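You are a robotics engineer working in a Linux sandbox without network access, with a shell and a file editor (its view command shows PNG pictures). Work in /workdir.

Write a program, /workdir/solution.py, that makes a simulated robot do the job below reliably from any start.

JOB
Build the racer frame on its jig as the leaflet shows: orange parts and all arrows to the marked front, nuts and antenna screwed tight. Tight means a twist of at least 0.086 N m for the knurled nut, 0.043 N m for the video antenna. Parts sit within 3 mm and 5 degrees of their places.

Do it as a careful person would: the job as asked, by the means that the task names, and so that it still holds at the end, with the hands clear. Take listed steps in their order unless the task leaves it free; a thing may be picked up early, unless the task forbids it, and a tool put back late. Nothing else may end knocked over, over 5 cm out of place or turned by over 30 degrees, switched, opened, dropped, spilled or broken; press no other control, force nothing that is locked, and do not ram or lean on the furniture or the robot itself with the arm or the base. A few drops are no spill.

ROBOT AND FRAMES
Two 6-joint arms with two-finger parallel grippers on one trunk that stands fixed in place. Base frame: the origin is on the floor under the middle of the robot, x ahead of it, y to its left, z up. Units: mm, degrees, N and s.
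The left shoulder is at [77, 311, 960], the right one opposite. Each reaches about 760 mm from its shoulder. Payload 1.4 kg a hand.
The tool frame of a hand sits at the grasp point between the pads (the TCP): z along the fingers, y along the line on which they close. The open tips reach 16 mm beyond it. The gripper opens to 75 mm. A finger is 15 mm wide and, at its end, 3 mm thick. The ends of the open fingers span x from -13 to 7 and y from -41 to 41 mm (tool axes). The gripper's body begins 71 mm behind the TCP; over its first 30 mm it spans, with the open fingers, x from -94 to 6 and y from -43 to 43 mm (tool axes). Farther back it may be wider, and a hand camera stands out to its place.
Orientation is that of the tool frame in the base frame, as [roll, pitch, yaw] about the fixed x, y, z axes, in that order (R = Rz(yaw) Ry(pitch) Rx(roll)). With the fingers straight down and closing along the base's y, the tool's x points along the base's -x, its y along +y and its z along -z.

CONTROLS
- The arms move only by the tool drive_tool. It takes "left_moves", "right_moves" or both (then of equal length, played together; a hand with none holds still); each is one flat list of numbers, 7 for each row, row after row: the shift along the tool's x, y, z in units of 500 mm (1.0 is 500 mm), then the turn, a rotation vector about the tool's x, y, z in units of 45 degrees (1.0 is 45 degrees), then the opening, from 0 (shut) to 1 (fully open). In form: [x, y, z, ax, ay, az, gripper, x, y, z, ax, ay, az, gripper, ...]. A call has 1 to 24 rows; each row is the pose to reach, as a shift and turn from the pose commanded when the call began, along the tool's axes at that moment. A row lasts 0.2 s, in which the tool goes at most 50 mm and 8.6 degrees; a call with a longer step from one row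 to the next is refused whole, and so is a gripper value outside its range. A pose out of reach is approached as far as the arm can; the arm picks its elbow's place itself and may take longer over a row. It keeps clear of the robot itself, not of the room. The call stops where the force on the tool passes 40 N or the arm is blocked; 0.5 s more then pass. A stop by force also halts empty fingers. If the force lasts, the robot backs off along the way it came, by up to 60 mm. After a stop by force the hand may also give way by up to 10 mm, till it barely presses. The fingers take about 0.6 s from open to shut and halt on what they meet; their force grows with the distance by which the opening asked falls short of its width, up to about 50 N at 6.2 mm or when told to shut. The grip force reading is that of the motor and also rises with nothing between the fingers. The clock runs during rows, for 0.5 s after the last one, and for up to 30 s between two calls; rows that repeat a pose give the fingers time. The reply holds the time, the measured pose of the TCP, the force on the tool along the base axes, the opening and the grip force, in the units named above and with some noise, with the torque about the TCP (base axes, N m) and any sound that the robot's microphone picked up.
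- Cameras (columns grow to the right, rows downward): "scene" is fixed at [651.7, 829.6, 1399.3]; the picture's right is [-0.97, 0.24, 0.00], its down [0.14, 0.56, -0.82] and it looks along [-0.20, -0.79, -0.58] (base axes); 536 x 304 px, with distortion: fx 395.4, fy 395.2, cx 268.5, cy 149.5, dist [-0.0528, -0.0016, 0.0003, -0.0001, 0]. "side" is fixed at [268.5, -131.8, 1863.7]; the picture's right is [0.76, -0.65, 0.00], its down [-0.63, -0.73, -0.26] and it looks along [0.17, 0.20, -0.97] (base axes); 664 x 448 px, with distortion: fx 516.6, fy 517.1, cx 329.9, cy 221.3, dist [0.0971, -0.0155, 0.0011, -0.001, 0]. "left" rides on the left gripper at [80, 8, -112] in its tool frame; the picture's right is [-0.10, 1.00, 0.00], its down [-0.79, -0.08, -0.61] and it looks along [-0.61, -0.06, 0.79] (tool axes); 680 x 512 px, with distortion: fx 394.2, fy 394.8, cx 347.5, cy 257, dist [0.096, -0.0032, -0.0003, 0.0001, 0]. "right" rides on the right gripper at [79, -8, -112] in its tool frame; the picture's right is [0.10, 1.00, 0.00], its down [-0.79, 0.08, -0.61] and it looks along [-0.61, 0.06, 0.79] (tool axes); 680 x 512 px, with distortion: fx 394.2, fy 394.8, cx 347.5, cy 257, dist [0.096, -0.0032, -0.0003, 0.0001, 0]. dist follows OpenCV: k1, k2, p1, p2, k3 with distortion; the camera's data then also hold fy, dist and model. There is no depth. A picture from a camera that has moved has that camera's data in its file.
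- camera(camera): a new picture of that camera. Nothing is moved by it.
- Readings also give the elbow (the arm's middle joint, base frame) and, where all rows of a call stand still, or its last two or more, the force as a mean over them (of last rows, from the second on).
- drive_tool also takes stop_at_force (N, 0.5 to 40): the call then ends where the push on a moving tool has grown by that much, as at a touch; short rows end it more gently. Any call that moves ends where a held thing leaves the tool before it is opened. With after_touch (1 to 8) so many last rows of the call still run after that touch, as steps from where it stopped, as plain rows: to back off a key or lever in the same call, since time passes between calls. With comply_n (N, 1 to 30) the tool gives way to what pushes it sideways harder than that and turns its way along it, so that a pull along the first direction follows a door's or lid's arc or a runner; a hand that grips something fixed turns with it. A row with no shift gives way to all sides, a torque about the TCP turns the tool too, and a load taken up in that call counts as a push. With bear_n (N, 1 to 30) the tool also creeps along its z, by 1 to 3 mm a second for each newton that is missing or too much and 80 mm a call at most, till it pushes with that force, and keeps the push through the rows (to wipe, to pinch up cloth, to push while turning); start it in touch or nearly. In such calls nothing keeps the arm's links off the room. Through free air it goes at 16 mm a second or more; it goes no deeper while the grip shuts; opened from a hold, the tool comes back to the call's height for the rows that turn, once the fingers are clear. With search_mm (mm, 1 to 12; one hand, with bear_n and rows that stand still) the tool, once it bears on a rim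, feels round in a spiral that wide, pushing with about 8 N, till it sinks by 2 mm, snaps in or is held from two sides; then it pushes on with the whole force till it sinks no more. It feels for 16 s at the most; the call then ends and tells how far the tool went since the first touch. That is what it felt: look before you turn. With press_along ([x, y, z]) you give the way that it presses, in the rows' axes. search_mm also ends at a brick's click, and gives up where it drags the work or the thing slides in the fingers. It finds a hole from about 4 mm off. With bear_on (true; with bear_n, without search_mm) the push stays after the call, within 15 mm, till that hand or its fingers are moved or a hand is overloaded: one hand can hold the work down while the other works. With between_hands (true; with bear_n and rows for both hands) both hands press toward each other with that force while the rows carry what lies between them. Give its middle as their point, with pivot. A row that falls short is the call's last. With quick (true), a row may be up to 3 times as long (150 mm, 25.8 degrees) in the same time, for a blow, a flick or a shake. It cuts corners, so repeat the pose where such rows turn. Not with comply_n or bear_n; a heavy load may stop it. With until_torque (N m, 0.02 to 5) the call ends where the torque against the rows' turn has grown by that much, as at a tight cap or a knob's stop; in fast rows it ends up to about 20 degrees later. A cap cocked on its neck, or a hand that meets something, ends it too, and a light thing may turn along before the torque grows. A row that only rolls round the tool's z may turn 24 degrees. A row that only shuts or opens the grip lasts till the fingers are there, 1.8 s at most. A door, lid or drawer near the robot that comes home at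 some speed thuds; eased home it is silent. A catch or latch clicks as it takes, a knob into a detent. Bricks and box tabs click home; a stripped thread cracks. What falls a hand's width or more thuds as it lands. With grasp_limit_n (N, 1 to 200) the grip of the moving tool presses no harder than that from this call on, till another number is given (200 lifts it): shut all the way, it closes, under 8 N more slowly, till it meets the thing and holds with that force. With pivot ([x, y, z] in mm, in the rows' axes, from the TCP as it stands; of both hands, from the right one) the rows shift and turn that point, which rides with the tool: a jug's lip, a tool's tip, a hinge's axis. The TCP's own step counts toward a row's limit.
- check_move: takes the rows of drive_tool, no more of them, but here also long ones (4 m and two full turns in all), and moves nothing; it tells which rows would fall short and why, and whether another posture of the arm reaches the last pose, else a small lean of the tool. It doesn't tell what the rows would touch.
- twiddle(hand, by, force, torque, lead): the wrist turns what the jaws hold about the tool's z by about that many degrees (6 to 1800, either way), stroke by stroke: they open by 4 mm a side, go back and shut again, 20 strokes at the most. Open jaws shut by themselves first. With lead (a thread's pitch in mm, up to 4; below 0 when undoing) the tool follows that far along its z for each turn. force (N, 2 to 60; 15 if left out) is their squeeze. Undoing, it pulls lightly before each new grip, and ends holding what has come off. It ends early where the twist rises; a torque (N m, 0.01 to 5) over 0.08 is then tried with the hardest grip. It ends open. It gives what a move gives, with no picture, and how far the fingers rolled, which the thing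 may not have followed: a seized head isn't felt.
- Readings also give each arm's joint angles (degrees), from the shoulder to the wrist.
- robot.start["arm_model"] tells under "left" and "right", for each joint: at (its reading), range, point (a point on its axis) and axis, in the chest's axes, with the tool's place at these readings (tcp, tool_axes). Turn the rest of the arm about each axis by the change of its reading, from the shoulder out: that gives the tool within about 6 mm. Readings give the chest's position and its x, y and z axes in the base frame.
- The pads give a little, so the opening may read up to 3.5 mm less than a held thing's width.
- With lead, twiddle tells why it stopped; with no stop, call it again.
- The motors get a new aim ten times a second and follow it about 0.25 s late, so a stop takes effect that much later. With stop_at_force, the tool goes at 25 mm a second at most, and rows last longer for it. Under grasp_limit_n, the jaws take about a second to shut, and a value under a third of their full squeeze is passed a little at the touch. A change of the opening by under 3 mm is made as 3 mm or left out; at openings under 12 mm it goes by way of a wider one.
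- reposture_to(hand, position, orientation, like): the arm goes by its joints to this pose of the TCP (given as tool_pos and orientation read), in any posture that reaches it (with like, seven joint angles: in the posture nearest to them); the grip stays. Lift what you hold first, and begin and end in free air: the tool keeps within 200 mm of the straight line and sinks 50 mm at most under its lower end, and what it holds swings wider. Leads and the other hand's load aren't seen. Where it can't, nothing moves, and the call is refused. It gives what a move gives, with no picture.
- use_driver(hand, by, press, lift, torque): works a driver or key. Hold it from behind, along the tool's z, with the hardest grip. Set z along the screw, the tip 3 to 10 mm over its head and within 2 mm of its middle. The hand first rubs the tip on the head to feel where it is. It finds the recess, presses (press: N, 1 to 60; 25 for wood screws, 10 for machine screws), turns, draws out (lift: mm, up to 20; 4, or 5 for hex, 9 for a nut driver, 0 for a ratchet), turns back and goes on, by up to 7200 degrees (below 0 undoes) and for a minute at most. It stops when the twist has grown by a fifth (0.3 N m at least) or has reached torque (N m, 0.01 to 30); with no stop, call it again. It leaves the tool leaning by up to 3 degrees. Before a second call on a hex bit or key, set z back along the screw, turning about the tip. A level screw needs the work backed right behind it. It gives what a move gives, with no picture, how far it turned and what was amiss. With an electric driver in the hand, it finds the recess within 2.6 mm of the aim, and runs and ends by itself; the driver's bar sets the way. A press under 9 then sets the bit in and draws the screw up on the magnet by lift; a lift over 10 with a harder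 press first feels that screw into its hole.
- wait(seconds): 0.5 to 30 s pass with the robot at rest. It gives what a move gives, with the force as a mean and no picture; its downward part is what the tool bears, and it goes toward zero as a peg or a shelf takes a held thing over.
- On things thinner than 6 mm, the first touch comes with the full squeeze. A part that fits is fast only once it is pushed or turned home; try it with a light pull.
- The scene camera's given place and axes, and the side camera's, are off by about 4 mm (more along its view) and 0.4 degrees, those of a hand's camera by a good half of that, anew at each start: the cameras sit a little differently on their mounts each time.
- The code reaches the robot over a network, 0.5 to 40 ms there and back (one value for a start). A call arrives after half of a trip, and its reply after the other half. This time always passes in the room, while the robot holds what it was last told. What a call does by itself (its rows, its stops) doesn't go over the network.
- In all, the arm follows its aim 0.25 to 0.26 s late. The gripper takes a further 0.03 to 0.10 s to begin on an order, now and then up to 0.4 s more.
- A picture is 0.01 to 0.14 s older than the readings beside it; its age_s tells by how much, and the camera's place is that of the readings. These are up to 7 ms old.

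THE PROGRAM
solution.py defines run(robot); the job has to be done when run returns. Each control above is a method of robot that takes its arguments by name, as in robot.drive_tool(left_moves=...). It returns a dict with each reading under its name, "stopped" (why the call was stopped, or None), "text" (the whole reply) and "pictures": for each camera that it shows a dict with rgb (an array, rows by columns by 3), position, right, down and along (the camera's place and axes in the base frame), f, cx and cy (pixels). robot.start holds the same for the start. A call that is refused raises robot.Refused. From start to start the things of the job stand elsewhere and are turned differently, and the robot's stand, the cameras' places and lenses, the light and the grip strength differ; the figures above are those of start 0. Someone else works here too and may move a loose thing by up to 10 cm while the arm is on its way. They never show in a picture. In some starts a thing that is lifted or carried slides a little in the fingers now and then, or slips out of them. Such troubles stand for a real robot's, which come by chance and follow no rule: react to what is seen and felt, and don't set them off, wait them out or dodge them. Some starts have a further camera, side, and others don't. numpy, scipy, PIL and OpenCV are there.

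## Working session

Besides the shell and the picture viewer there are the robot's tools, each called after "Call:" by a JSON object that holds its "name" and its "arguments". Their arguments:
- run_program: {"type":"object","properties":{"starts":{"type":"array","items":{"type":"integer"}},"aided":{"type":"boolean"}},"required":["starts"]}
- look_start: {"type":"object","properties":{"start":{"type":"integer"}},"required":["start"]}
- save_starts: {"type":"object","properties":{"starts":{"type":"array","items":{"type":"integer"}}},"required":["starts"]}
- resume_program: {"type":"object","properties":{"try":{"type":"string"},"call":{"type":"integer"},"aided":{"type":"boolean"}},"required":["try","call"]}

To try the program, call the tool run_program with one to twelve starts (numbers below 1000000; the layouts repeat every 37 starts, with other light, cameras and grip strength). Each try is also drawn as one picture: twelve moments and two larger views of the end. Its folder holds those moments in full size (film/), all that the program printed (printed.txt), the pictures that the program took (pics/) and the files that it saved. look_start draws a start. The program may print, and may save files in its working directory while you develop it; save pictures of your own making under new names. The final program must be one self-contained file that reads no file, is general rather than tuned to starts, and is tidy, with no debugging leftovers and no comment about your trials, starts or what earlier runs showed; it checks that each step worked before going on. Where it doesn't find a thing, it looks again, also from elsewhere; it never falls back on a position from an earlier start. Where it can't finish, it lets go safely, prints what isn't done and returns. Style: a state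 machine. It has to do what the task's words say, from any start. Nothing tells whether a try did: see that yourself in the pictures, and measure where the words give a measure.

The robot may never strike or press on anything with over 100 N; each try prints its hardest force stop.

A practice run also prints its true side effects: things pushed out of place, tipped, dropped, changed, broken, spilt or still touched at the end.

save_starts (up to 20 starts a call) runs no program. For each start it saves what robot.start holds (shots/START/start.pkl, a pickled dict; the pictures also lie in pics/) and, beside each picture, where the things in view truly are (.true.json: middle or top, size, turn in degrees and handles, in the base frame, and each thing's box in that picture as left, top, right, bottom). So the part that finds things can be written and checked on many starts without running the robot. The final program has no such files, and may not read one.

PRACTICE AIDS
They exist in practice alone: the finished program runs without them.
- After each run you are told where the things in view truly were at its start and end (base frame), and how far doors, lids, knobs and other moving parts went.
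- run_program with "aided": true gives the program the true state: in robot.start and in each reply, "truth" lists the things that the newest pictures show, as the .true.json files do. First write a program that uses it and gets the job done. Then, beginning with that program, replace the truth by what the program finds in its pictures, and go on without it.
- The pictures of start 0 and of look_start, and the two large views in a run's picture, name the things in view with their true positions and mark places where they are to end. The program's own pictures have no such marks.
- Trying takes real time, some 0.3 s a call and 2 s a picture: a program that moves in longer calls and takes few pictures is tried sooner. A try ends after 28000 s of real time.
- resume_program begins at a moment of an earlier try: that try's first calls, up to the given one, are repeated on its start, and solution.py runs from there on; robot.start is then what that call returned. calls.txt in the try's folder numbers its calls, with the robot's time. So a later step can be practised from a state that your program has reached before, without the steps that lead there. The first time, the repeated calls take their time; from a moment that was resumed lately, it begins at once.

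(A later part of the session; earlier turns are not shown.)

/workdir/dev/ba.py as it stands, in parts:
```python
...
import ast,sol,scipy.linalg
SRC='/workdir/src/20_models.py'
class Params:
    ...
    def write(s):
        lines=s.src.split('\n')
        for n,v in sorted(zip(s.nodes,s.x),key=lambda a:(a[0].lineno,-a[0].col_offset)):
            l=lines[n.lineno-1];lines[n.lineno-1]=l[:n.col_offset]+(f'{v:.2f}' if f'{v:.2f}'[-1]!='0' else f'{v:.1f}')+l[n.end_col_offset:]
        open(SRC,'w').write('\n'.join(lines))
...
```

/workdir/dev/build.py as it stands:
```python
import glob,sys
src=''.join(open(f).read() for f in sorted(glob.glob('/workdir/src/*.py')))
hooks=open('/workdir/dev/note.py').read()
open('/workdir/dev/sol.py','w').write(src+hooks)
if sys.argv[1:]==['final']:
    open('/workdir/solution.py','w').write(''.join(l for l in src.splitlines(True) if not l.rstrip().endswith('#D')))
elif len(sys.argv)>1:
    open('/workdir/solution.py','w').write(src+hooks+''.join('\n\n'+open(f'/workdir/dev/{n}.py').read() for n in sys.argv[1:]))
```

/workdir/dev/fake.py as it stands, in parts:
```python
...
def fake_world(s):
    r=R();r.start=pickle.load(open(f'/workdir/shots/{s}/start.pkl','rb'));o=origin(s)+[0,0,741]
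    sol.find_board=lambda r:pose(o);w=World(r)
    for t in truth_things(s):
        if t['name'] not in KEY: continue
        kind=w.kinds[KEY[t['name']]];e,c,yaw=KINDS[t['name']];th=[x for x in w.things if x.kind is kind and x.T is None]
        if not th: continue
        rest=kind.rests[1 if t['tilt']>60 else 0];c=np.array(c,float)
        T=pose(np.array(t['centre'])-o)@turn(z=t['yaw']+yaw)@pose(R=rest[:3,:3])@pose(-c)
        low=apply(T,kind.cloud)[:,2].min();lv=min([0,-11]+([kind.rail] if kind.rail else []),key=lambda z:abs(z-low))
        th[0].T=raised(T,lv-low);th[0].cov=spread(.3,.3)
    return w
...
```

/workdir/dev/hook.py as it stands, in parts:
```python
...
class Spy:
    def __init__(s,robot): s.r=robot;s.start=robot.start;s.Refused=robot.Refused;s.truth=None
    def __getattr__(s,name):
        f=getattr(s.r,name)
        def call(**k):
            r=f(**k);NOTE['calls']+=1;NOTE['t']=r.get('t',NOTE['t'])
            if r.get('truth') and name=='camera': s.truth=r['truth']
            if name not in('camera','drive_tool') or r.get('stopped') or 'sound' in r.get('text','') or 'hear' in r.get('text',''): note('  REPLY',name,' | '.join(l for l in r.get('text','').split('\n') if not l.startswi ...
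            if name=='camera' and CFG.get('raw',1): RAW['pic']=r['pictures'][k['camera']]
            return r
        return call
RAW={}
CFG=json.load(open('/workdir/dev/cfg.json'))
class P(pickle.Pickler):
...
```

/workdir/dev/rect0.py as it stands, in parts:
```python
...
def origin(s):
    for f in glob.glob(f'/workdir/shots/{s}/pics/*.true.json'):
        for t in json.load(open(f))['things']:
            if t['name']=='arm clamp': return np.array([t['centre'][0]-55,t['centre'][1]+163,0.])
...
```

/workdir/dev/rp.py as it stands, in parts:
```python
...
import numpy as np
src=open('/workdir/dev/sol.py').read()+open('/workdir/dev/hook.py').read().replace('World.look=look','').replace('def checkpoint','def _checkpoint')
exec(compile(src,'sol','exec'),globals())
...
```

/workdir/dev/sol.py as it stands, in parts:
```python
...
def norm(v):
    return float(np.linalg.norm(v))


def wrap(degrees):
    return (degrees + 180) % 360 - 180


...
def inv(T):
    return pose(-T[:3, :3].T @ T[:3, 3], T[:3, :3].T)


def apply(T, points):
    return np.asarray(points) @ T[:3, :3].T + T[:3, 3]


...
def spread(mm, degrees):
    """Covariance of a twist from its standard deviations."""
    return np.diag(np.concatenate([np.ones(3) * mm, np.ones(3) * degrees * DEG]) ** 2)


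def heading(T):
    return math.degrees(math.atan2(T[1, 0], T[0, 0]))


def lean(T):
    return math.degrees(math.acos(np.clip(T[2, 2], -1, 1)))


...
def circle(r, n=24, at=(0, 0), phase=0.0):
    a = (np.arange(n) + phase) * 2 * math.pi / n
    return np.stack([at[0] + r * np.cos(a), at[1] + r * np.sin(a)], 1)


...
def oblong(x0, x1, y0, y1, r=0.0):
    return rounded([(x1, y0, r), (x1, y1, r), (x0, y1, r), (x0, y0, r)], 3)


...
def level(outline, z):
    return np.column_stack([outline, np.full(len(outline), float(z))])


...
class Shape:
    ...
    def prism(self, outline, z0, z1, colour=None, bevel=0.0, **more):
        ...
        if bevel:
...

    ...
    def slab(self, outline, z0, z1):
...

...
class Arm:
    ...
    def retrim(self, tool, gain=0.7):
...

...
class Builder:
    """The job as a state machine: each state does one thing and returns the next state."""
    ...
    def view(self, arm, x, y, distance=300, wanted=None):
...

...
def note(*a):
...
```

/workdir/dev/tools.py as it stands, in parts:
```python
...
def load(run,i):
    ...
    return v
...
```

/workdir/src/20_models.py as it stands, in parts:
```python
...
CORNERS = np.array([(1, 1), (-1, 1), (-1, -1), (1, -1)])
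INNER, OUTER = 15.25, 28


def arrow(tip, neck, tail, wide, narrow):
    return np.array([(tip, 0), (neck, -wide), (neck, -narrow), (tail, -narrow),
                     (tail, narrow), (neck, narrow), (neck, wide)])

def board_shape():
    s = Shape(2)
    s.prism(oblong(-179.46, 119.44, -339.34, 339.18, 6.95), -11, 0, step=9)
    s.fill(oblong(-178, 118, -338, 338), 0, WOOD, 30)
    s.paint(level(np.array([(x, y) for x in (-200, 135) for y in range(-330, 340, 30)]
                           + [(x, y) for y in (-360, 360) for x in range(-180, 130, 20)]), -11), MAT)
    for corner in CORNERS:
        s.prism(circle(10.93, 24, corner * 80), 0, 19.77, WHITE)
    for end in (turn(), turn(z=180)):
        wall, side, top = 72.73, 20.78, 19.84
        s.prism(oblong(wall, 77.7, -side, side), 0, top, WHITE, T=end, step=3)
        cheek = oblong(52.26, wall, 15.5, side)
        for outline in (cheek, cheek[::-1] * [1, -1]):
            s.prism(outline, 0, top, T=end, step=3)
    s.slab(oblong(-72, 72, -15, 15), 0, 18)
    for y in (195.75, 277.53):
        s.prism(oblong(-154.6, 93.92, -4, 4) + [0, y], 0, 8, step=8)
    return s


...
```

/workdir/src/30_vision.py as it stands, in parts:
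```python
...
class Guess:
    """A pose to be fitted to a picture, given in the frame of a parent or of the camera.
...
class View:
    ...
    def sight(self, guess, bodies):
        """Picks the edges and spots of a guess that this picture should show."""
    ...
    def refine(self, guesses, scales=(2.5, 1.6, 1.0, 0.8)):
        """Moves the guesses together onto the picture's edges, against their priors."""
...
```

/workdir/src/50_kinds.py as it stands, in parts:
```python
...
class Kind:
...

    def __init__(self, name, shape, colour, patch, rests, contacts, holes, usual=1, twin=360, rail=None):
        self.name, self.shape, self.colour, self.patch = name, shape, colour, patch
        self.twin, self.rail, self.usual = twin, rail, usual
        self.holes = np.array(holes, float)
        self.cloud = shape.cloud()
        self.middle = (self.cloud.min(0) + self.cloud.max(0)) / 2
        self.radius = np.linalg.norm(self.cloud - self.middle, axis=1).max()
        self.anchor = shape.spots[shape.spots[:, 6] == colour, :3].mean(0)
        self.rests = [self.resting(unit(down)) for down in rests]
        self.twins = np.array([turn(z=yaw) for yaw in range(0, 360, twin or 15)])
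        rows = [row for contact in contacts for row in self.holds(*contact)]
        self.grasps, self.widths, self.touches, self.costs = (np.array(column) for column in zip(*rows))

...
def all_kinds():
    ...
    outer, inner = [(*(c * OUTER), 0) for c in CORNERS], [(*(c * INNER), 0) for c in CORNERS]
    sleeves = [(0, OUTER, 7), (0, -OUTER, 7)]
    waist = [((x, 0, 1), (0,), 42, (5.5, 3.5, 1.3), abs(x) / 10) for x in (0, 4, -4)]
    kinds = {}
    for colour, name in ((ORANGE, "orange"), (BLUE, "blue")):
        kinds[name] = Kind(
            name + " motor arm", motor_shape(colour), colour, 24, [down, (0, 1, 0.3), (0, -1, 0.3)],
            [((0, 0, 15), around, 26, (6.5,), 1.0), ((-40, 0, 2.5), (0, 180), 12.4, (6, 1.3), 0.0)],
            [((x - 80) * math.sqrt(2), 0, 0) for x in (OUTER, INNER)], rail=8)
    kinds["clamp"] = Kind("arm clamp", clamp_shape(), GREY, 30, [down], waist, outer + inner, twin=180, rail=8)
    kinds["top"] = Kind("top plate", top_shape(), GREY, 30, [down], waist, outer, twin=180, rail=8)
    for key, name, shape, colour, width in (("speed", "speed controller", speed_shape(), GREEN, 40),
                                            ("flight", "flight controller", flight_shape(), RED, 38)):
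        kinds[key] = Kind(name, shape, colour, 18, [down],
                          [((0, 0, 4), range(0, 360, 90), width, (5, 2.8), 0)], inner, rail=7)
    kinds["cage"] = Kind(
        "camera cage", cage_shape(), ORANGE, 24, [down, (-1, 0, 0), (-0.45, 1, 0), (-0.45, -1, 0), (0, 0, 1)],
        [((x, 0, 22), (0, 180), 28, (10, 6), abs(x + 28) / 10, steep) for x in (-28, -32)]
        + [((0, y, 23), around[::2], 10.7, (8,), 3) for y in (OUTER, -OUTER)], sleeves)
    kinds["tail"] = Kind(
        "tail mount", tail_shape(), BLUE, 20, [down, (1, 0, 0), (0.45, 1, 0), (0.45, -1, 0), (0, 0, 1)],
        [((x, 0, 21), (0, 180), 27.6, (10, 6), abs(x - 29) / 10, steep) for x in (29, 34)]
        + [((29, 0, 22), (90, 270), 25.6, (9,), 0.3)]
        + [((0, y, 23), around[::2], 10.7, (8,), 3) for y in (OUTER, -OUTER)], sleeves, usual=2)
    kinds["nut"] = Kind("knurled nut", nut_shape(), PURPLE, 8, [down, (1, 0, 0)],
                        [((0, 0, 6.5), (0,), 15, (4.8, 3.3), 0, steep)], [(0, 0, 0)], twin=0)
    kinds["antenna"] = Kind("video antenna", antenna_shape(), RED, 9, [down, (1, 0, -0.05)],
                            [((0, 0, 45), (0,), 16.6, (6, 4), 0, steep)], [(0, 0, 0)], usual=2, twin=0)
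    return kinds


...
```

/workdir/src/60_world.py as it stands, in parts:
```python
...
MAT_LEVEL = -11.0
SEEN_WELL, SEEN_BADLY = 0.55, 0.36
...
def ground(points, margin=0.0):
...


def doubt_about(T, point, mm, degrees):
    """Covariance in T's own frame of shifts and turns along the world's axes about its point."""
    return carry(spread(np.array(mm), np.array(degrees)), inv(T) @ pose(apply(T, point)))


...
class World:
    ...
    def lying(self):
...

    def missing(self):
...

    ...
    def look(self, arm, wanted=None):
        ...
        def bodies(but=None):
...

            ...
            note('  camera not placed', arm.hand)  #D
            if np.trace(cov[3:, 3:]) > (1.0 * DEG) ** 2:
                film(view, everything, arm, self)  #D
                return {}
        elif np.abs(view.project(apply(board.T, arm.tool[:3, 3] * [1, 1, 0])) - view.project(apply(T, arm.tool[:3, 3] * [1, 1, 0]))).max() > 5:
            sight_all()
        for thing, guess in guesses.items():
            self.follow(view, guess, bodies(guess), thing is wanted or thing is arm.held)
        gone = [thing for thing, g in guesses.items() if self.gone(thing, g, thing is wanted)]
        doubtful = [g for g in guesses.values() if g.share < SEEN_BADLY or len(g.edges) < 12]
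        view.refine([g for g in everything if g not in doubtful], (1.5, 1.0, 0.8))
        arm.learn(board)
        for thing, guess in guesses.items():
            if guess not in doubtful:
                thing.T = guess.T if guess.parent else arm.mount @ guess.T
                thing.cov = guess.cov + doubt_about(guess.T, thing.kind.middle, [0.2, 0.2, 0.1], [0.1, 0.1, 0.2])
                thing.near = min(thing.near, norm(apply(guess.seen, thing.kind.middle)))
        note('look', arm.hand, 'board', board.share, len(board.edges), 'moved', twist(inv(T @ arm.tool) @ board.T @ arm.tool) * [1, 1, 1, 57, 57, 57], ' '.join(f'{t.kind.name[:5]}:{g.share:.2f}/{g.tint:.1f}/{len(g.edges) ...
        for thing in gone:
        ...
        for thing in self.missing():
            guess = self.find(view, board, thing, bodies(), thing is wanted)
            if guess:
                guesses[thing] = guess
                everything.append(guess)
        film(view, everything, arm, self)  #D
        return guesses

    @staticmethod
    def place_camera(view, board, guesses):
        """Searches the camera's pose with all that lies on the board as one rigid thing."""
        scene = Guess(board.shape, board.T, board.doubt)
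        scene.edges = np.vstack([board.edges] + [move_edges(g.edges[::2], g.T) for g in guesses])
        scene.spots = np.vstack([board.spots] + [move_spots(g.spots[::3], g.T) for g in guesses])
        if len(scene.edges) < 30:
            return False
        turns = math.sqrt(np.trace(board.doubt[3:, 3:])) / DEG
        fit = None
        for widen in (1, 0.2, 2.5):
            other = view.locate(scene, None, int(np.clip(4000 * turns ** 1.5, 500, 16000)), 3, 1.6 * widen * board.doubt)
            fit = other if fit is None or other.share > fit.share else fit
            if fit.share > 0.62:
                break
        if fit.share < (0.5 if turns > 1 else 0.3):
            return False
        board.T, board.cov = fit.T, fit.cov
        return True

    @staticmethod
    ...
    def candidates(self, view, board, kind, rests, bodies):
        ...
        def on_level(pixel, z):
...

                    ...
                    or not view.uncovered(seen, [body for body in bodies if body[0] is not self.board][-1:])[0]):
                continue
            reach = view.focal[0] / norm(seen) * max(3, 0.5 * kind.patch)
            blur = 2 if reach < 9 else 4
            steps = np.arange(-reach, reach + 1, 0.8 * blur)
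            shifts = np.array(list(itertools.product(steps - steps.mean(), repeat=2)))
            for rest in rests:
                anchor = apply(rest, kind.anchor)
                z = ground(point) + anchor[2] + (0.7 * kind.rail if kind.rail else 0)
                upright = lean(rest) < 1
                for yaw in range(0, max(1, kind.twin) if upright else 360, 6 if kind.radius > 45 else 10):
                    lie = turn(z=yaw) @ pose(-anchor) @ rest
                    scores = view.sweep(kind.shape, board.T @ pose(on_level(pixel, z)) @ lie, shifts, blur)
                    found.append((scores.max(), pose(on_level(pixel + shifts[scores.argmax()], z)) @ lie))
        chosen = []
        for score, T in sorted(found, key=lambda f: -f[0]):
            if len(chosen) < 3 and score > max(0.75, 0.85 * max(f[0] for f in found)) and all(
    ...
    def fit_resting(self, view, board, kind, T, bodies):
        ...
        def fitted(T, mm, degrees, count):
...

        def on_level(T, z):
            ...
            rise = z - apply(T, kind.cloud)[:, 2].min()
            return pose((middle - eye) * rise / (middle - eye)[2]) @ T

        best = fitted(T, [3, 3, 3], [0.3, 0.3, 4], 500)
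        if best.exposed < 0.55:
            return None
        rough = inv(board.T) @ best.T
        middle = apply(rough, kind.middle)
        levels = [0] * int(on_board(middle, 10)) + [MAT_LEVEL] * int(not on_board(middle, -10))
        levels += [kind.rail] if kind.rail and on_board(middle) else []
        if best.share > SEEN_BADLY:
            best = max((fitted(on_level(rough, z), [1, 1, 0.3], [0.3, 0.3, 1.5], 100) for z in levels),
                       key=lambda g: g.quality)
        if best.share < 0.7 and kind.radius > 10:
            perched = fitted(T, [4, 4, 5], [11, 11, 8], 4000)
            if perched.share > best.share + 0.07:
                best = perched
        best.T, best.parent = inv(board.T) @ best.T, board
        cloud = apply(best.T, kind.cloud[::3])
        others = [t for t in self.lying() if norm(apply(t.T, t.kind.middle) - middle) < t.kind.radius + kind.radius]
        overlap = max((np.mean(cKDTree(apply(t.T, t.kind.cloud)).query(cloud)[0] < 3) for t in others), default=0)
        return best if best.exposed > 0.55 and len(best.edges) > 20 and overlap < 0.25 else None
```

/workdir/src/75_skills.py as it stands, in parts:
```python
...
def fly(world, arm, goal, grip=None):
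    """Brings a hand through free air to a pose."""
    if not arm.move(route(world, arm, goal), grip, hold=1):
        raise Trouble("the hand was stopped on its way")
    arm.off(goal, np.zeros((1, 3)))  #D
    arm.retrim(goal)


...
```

View /workdir/view/m.png

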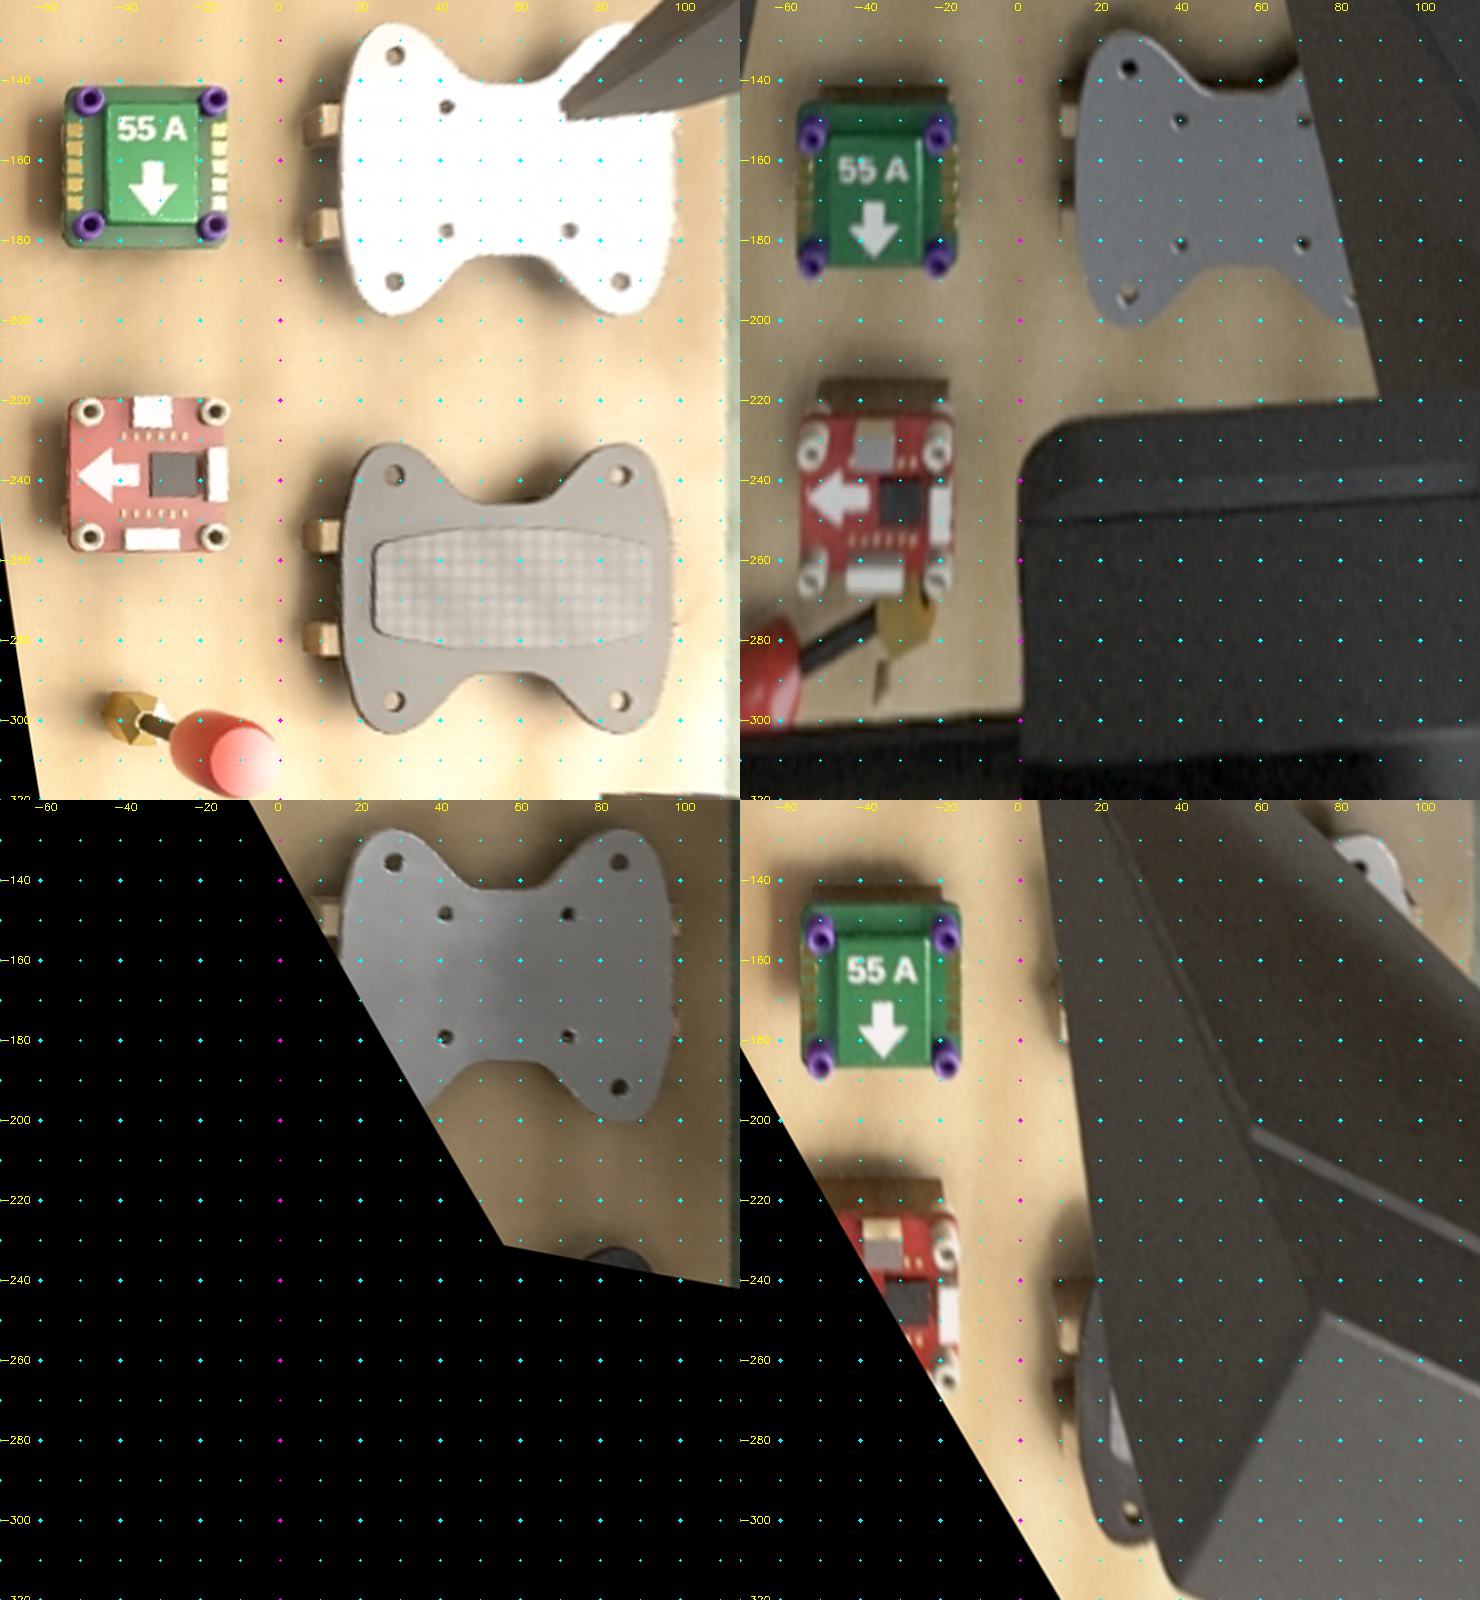

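```bash
cd /workdir && python3 - <<'E'
s=open('src/20_models.py').read()
s=s.replace('''INNER, OUTER = 15.25, 28
''','''INNER, OUTER = 15.25, 28
RAILS = ([(-154.6, 93.9, y, 8) for y in (195.75, 277.53)]
         + [(10, 100, y + side * 13, 8) for y in (-163, -267) for side in (1, -1)]
         + [(-51, -19, y + side * INNER, 7) for y in (-163, -239) for side in (1, -1)])
PEG = (-35, -300)
''')
s=s.replace('''    for y in (195.75, 277.53):
        s.prism(oblong(-154.6, 93.92, -4, 4) + [0, y], 0, 8, step=8)
''','''    for x0, x1, y, top in RAILS:
        s.prism(oblong(x0, x1, y - 4, y + 4), 0, top, step=6)
    s.slab(circle(1.5, 6, PEG), 0, 7)
''')
open('src/20_models.py','w').write(s)

s=open('src/50_kinds.py').read()
s=s.replace("usual=1, twin=360, rail=None):","usual=1, twin=360):").replace("self.twin, self.rail, self.usual = twin, rail, usual","self.twin, self.usual, self.rival = twin, usual, None")
s=s.replace(", rail=8)",")").replace(", rail=7)",")")
s=s.replace('''    return kinds
''','''    for a, b in (("orange", "blue"), ("clamp", "top")):
        kinds[a].rival, kinds[b].rival = kinds[b], kinds[a]
    return kinds
''')
open('src/50_kinds.py','w').write(s)

s=open('src/60_world.py').read()
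s=s.replace('''def doubt_about(''','''def support(points, margin=0.0):
    """The level of the highest fixed top under any of some points."""
    x, y = points[:, 0], points[:, 1]
    tops = [top for x0, x1, middle, top in RAILS
            if ((x > x0 - margin) & (x < x1 + margin) & (np.abs(y - middle) < 4 + margin)).any()]
    return max(tops, default=ground(points, margin).max())


def doubt_about(''')
s=s.replace("z = ground(point) + anchor[2] + (0.7 * kind.rail if kind.rail else 0)","z = support(point + level(circle(kind.radius / 2, 16), 0)) + anchor[2]")
old=s[s.index("        levels = [0] * int("):s.index("        if best.share < 0.7 and kind.radius > 10:")]
new='''        lies = [(z, on_level(rough, z)) for z in (MAT_LEVEL, 0, 7, 8)]
        lies = [T for z, T in lies if z in (support(apply(T, kind.cloud), m) for m in (-3, 1))]
        if best.share > SEEN_BADLY and lies:
            best = max((fitted(T, [1, 1, 0.3], [0.3, 0.3, 1.5], 100) for T in lies), key=lambda g: g.quality)
'''
s=s.replace(old,new)
s=s.replace('''        best.T, best.parent = inv(board.T) @ best.T, board
''','''        best.T, best.parent = inv(board.T) @ best.T, board
        if self.mistaken(view, kind, best, bodies):
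            return None
''')
s=s.replace('''    @staticmethod
    def gone(''','''    @staticmethod
    def mistaken(view, kind, guess, bodies):
        """Whether the kind that looks much like this one fits the place better."""
        if not kind.rival or len(guess.edges) < 25:
            return False
        fits = [Guess(k.shape, guess.seen, spread(0.5, 0.5)) for k in (kind, kind.rival)]
        for fit in fits:
            view.sight(fit, bodies)
            view.refine([fit], (1.2, 0.8))
        return fits[1].quality > fits[0].quality + 0.02

    @staticmethod
    def gone(''')
s=s.replace('''        gone = [thing for thing, g in guesses.items() if self.gone(thing, g, thing is wanted)]
''','''        gone = [thing for thing, g in guesses.items() if self.gone(thing, g, thing is wanted)
                or thing is wanted and thing.goal is None and g.exposed > 0.6 and self.mistaken(view, thing.kind, g, bodies(g))]
''')
open('src/60_world.py','w').write(s)
s=open('src/75_skills.py').read()
s=s.replace("    arm.retrim(goal)\n","    arm.retrim(goal, 0.25)\n")
open('src/75_skills.py','w').write(s)
s=open('dev/fake.py').read()
s=s.replace("lv=min([0,-11]+([kind.rail] if kind.rail else []),key=lambda z:abs(z-low))","lv=min([0,-11,support(apply(T,kind.cloud))],key=lambda z:abs(z-low))")
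open('dev/fake.py','w').write(s)
E
cat >> dev/hook.py <<'E'
TK={'orange motor arm':((-44,0,20),0),'blue motor arm':((-44,0,20),0),'arm clamp':((0,0,1),90),'top plate':((0,0,2),90),'speed controller':((0,0,4),90),'flight controller':((0,0,4),90),'knurled nut':((0,0,5),0),'camera cage':((-19.7,0,15.3),90),'tail mount':((18.2,0,19.4),90),'video antenna':((0,0,27),90),'bottom plate':((0,0,40),90)}
def truth_report(world,truth,org):
    out=[]
    for th in world.lying():
        c,yaw=TK[th.kind.name];p=apply(th.T,c);ts=[t for t in truth or [] if t['name']==th.kind.name]
        if ts:
            t=min(ts,key=lambda t:norm(np.array(t['centre'])-org-p));d=p-(np.array(t['centre'])-org)
            out.append(f"{th.kind.name[:6]} {d[0]:.1f},{d[1]:.1f},{d[2]:.1f}"+(f",{wrap((heading(th.T)-t['yaw']-yaw)*360/th.kind.twin)*th.kind.twin/360:.0f}d" if th.kind.twin else '')+(f" tilt{t['tilt']}/{lean(th.T):.0f}" if t['tilt'] or lean(th.T)>2 else ''))
    return '; '.join(out)
_choose=Builder.choose
def choose(self):
    st=int(os.getcwd().split('start')[1])%37
    org=np.array(json.load(open('/workdir/dev/origins.json'))[st])
    if self.world.robot.truth: note('TRUTH',truth_report(self.world,list(self.world.robot.all.values()),org),'| missing',[t.kind.name for t in self.world.missing()])
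    if CFG.get('survey_only'): raise KeyboardInterrupt
    return _choose(self)
Builder.choose=choose
E
python3 - <<'E'
import sys,json
sys.path.insert(0,'/workdir/dev')
from rect0 import origin
json.dump([(origin(s)+[0,0,741]).tolist() for s in range(37)],open('/workdir/dev/origins.json','w'))
s=open('/workdir/dev/hook.py').read()
s=s.replace("s.truth=None\n","s.truth=None;s.all={}\n").replace("s.truth=r['truth']\n","""
                s.truth=r['truth']
                for t in s.truth:
                    s.all={k:v for k,v in s.all.items() if not(v['name']==t['name'] and (t['name'][:3] not in('ora','blu','knu') or norm(np.array(v['centre'])-t['centre'])<12))};s.all[t['name'],tuple(t['centre'])]=t
""")
open('/workdir/dev/hook.py','w').write(s)
E
cat dev/origins.json | tr -d ' ' | sed 's/,741.0//g; s/\.0//g'; echo '{"max_steps":4,"max_wall":1000}' > dev/cfg.json; python3 dev/build.py hook
```

```text
[[588,25],[488,-75],[588,-75],[538,25],[488,25],[538,-75],[538,-125],[588,25],[538,-25],[588,-25],[588,-125],[588,25],[488,25],[538,-75],[538,-25],[488,-75],[438,-25],[488,-125],[538,-25],[488,-75],[588,25],[438,25],[538,-25],[488,-25],[438,25],[538,-75],[588,-125],[438,25],[538,25],[488,-25],[488,-75],[538,75],[488,-75],[538,25],[438,-75],[488,-25],[538,-25]]
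```

Call:
{"name": "run_program", "arguments": {"starts": [21,0,16,10], "aided": true}}

```text
start 21: the program ran to its end; ended at 231 s after 185 calls; force stops 0; side effects: fr base tipped; fr base was pushed out of place; picture: runs/012_start21/film.png
truly, at the start (base frame, mm): orange motor arm middle [312.0, 262.0, 769.0], turned -90.0 degrees; orange motor arm middle [440.0, 262.0, 769.0], turned -90.0 degrees; blue motor arm middle [376.0, 262.0, 769.0], turned -90.0 degrees; blue motor arm middle [504.0, 262.0, 769.0], turned -90.0 degrees; arm clamp middle [493.0, -138.0, 750.0], turned -90.0 degrees; speed controller middle [403.0, -138.0, 752.0], turned 0.0 degrees; flight controller middle [403.0, -214.0, 752.0], turned -90.0 degrees; camera cage middle [271.0, -149.0, 756.0], turned 9.0 degrees; tail mount middle [262.0, -308.0, 760.0], turned -83.0 degrees; top plate middle [493.0, -242.0, 751.0], turned -90.0 degrees; knurled nut middle [291.0, 114.0, 746.0], turned 94.0 degrees; knurled nut middle [293.0, 52.0, 746.0], turned -90.0 degrees; knurled nut middle [309.0, 21.0, 746.0], turned -117.0 degrees; knurled nut middle [304.0, -45.0, 746.0], turned 51.0 degrees; video antenna middle [420.0, -257.0, 749.0], turned 152.0 degrees; bottom plate middle [438.0, 25.0, 781.0], turned -90.0 degrees
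truly, at the end (base frame, mm): orange motor arm middle [392.0, 73.0, 780.0], turned 139.0 degrees; orange motor arm middle [392.0, -60.0, 778.0], turned -106.0 degrees; blue motor arm middle [485.0, 78.0, 780.0], turned 44.0 degrees; blue motor arm middle [491.0, -44.0, 782.0], turned -26.0 degrees; arm clamp middle [493.0, -138.0, 750.0], turned -90.0 degrees; speed controller middle [403.0, -138.0, 752.0], turned 0.0 degrees; flight controller middle [403.0, -214.0, 752.0], turned -90.0 degrees; camera cage middle [271.0, -149.0, 756.0], turned 9.0 degrees; tail mount middle [262.0, -308.0, 760.0], turned -83.0 degrees; top plate middle [493.0, -242.0, 751.0], turned -90.0 degrees; knurled nut middle [291.0, 114.0, 746.0], turned 94.0 degrees; knurled nut middle [293.0, 52.0, 746.0], turned -90.0 degrees; knurled nut middle [309.0, 21.0, 746.0], turned -117.0 degrees; knurled nut middle [304.0, -45.0, 746.0], turned 51.0 degrees; video antenna middle [421.0, -256.0, 749.0], turned 77.0 degrees; frame building board middle [408.0, 25.0, 745.0], turned -90.0 degrees
halted
steps left 11

start 0: the program ran to its end; ended at 462 s after 543 calls; force stops 0; side effects: fr arm2 is still touched; picture: runs/012_start0/film.png
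truly, at the start (base frame, mm): orange motor arm middle [462.0, 262.0, 769.0], turned -90.0 degrees; orange motor arm middle [590.0, 262.0, 769.0], turned -90.0 degrees; blue motor arm middle [526.0, 262.0, 769.0], turned -90.0 degrees; blue motor arm middle [654.0, 262.0, 769.0], turned -90.0 degrees; arm clamp middle [643.0, -138.0, 750.0], turned -90.0 degrees; speed controller middle [553.0, -138.0, 752.0], turned 0.0 degrees; flight controller middle [553.0, -214.0, 752.0], turned -90.0 degrees; camera cage middle [466.0, -124.0, 756.0], turned -54.0 degrees; tail mount middle [501.0, -339.0, 751.0], turned -81.0 degrees; top plate middle [643.0, -242.0, 751.0], turned -90.0 degrees; knurled nut middle [443.0, 106.0, 746.0], turned -90.0 degrees; knurled nut middle [443.0, 52.0, 746.0], turned -90.0 degrees; knurled nut middle [443.0, -2.0, 746.0], turned -90.0 degrees; knurled nut middle [443.0, -56.0, 746.0], turned -90.0 degrees; video antenna middle [553.0, -275.0, 768.0], turned -90.0 degrees
truly, at the end (base frame, mm): orange motor arm middle [462.0, 262.0, 769.0], turned -90.0 degrees; orange motor arm middle [590.0, 262.0, 769.0], turned -90.0 degrees; blue motor arm middle [643.0, -29.0, 827.0], turned -45.0 degrees; blue motor arm middle [654.0, 262.0, 769.0], turned -90.0 degrees; arm clamp middle [643.0, -138.0, 750.0], turned -90.0 degrees; speed controller middle [553.0, -138.0, 752.0], turned 0.0 degrees; flight controller middle [553.0, -214.0, 752.0], turned -90.0 degrees; camera cage middle [466.0, -124.0, 756.0], turned -54.0 degrees; tail mount middle [501.0, -339.0, 751.0], turned -81.0 degrees; top plate middle [643.0, -242.0, 751.0], turned -90.0 degrees; knurled nut middle [443.0, 106.0, 746.0], turned -90.0 degrees; knurled nut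 middle [443.0, 52.0, 746.0], turned -90.0 degrees; knurled nut middle [443.0, -2.0, 746.0], turned -90.0 degrees; knurled nut middle [443.0, -56.0, 746.0], turned -90.0 degrees; video antenna middle [553.0, -275.0, 768.0], turned -90.0 degrees; bottom plate middle [588.0, 25.0, 781.0], turned -90.0 degrees
halted
steps left 15

start 16: the program ran to its end; ended at 325 s after 330 calls; force stops 0; side effects: fr arm1 is still touched; picture: runs/012_start16/film.png
truly, at the start (base frame, mm): orange motor arm middle [312.0, 212.0, 769.0], turned -90.0 degrees; orange motor arm middle [440.0, 212.0, 769.0], turned -90.0 degrees; blue motor arm middle [376.0, 212.0, 769.0], turned -90.0 degrees; blue motor arm middle [504.0, 212.0, 769.0], turned -90.0 degrees; arm clamp middle [493.0, -188.0, 750.0], turned -90.0 degrees; speed controller middle [403.0, -188.0, 752.0], turned 0.0 degrees; flight controller middle [403.0, -264.0, 752.0], turned -90.0 degrees; camera cage middle [278.0, -184.0, 756.0], turned 94.0 degrees; tail mount middle [258.0, -332.0, 760.0], turned -164.0 degrees; top plate middle [493.0, -292.0, 751.0], turned -90.0 degrees; knurled nut middle [293.0, 56.0, 746.0], turned -90.0 degrees; knurled nut middle [293.0, 2.0, 746.0], turned -90.0 degrees; knurled nut middle [283.0, -44.0, 746.0], turned 85.0 degrees; knurled nut middle [293.0, -106.0, 746.0], turned -90.0 degrees; video antenna middle [399.0, -311.0, 749.0], turned 173.0 degrees; bottom plate middle [438.0, -25.0, 781.0], turned -90.0 degrees
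truly, at the end (base frame, mm): orange motor arm middle [312.0, 212.0, 769.0], turned -90.0 degrees; orange motor arm middle [384.0, -80.0, 824.0], turned -134.0 degrees; blue motor arm middle [493.0, -76.0, 781.0], turned -54.0 degrees; blue motor arm middle [489.0, 27.0, 781.0], turned 45.0 degrees; arm clamp middle [493.0, -188.0, 750.0], turned -90.0 degrees; speed controller middle [403.0, -188.0, 752.0], turned 0.0 degrees; flight controller middle [403.0, -264.0, 752.0], turned -90.0 degrees; camera cage middle [278.0, -184.0, 756.0], turned 94.0 degrees; tail mount middle [258.0, -332.0, 760.0], turned -164.0 degrees; top plate middle [493.0, -292.0, 751.0], turned -90.0 degrees; knurled nut middle [293.0, 56.0, 746.0], turned -90.0 degrees; knurled nut middle [293.0, 2.0, 746.0], turned -90.0 degrees; knurled nut middle [283.0, -44.0, 746.0], turned 85.0 degrees; knurled nut middle [293.0, -106.0, 746.0], turned -90.0 degrees; video antenna middle [399.0, -312.0, 749.0], turned -112.0 degrees; bottom plate middle [438.0, -25.0, 781.0], turned -90.0 degrees
halted
steps left 13

start 10: the program ran to its end; ended at 298 s after 313 calls; force stops 0; side effects: fr base tipped; fr base was pushed out of place; fr arm2 is still touched; picture: runs/012_start10/film.png
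truly, at the start (base frame, mm): orange motor arm middle [462.0, 112.0, 769.0], turned -90.0 degrees; orange motor arm middle [590.0, 112.0, 769.0], turned -90.0 degrees; blue motor arm middle [526.0, 112.0, 769.0], turned -90.0 degrees; blue motor arm middle [654.0, 112.0, 769.0], turned -90.0 degrees; arm clamp middle [643.0, -288.0, 750.0], turned -90.0 degrees; speed controller middle [553.0, -288.0, 752.0], turned 0.0 degrees; flight controller middle [553.0, -364.0, 752.0], turned -90.0 degrees; camera cage middle [420.0, -279.0, 756.0], turned 10.0 degrees; tail mount middle [457.0, -454.0, 760.0], turned 109.0 degrees; top plate middle [643.0, -392.0, 751.0], turned -90.0 degrees; knurled nut middle [443.0, -44.0, 746.0], turned -90.0 degrees; knurled nut middle [443.0, -98.0, 746.0], turned -90.0 degrees; knurled nut middle [450.0, -129.0, 746.0], turned -10.0 degrees; knurled nut middle [438.0, -196.0, 746.0], turned 29.0 degrees; video antenna middle [557.0, -410.0, 749.0], turned -139.0 degrees; frame building board middle [558.0, -125.0, 745.0], turned -90.0 degrees
truly, at the end (base frame, mm): orange motor arm middle [462.0, 112.0, 769.0], turned -90.0 degrees; orange motor arm middle [590.0, 112.0, 769.0], turned -90.0 degrees; blue motor arm middle [640.0, -175.0, 828.0], turned -45.0 degrees; blue motor arm middle [654.0, 112.0, 769.0], turned -90.0 degrees; arm clamp middle [643.0, -288.0, 750.0], turned -90.0 degrees; speed controller middle [553.0, -288.0, 752.0], turned 0.0 degrees; flight controller middle [553.0, -364.0, 752.0], turned -90.0 degrees; camera cage middle [420.0, -279.0, 756.0], turned 10.0 degrees; tail mount middle [457.0, -454.0, 760.0], turned 109.0 degrees; top plate middle [643.0, -392.0, 751.0], turned -90.0 degrees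; knurled nut middle [443.0, -44.0, 746.0], turned -90.0 degrees; knurled nut middle [443.0, -98.0, 746.0], turned -90.0 degrees; knurled nut middle [450.0, -129.0, 746.0], turned -10.0 degrees; knurled nut middle [438.0, -196.0, 746.0], turned 29.0 degrees; video antenna middle [556.0, -409.0, 749.0], turned 146.0 degrees; bottom plate middle [600.0, -164.0, 778.0], turned -176.0 degrees
halted
steps left 15
```

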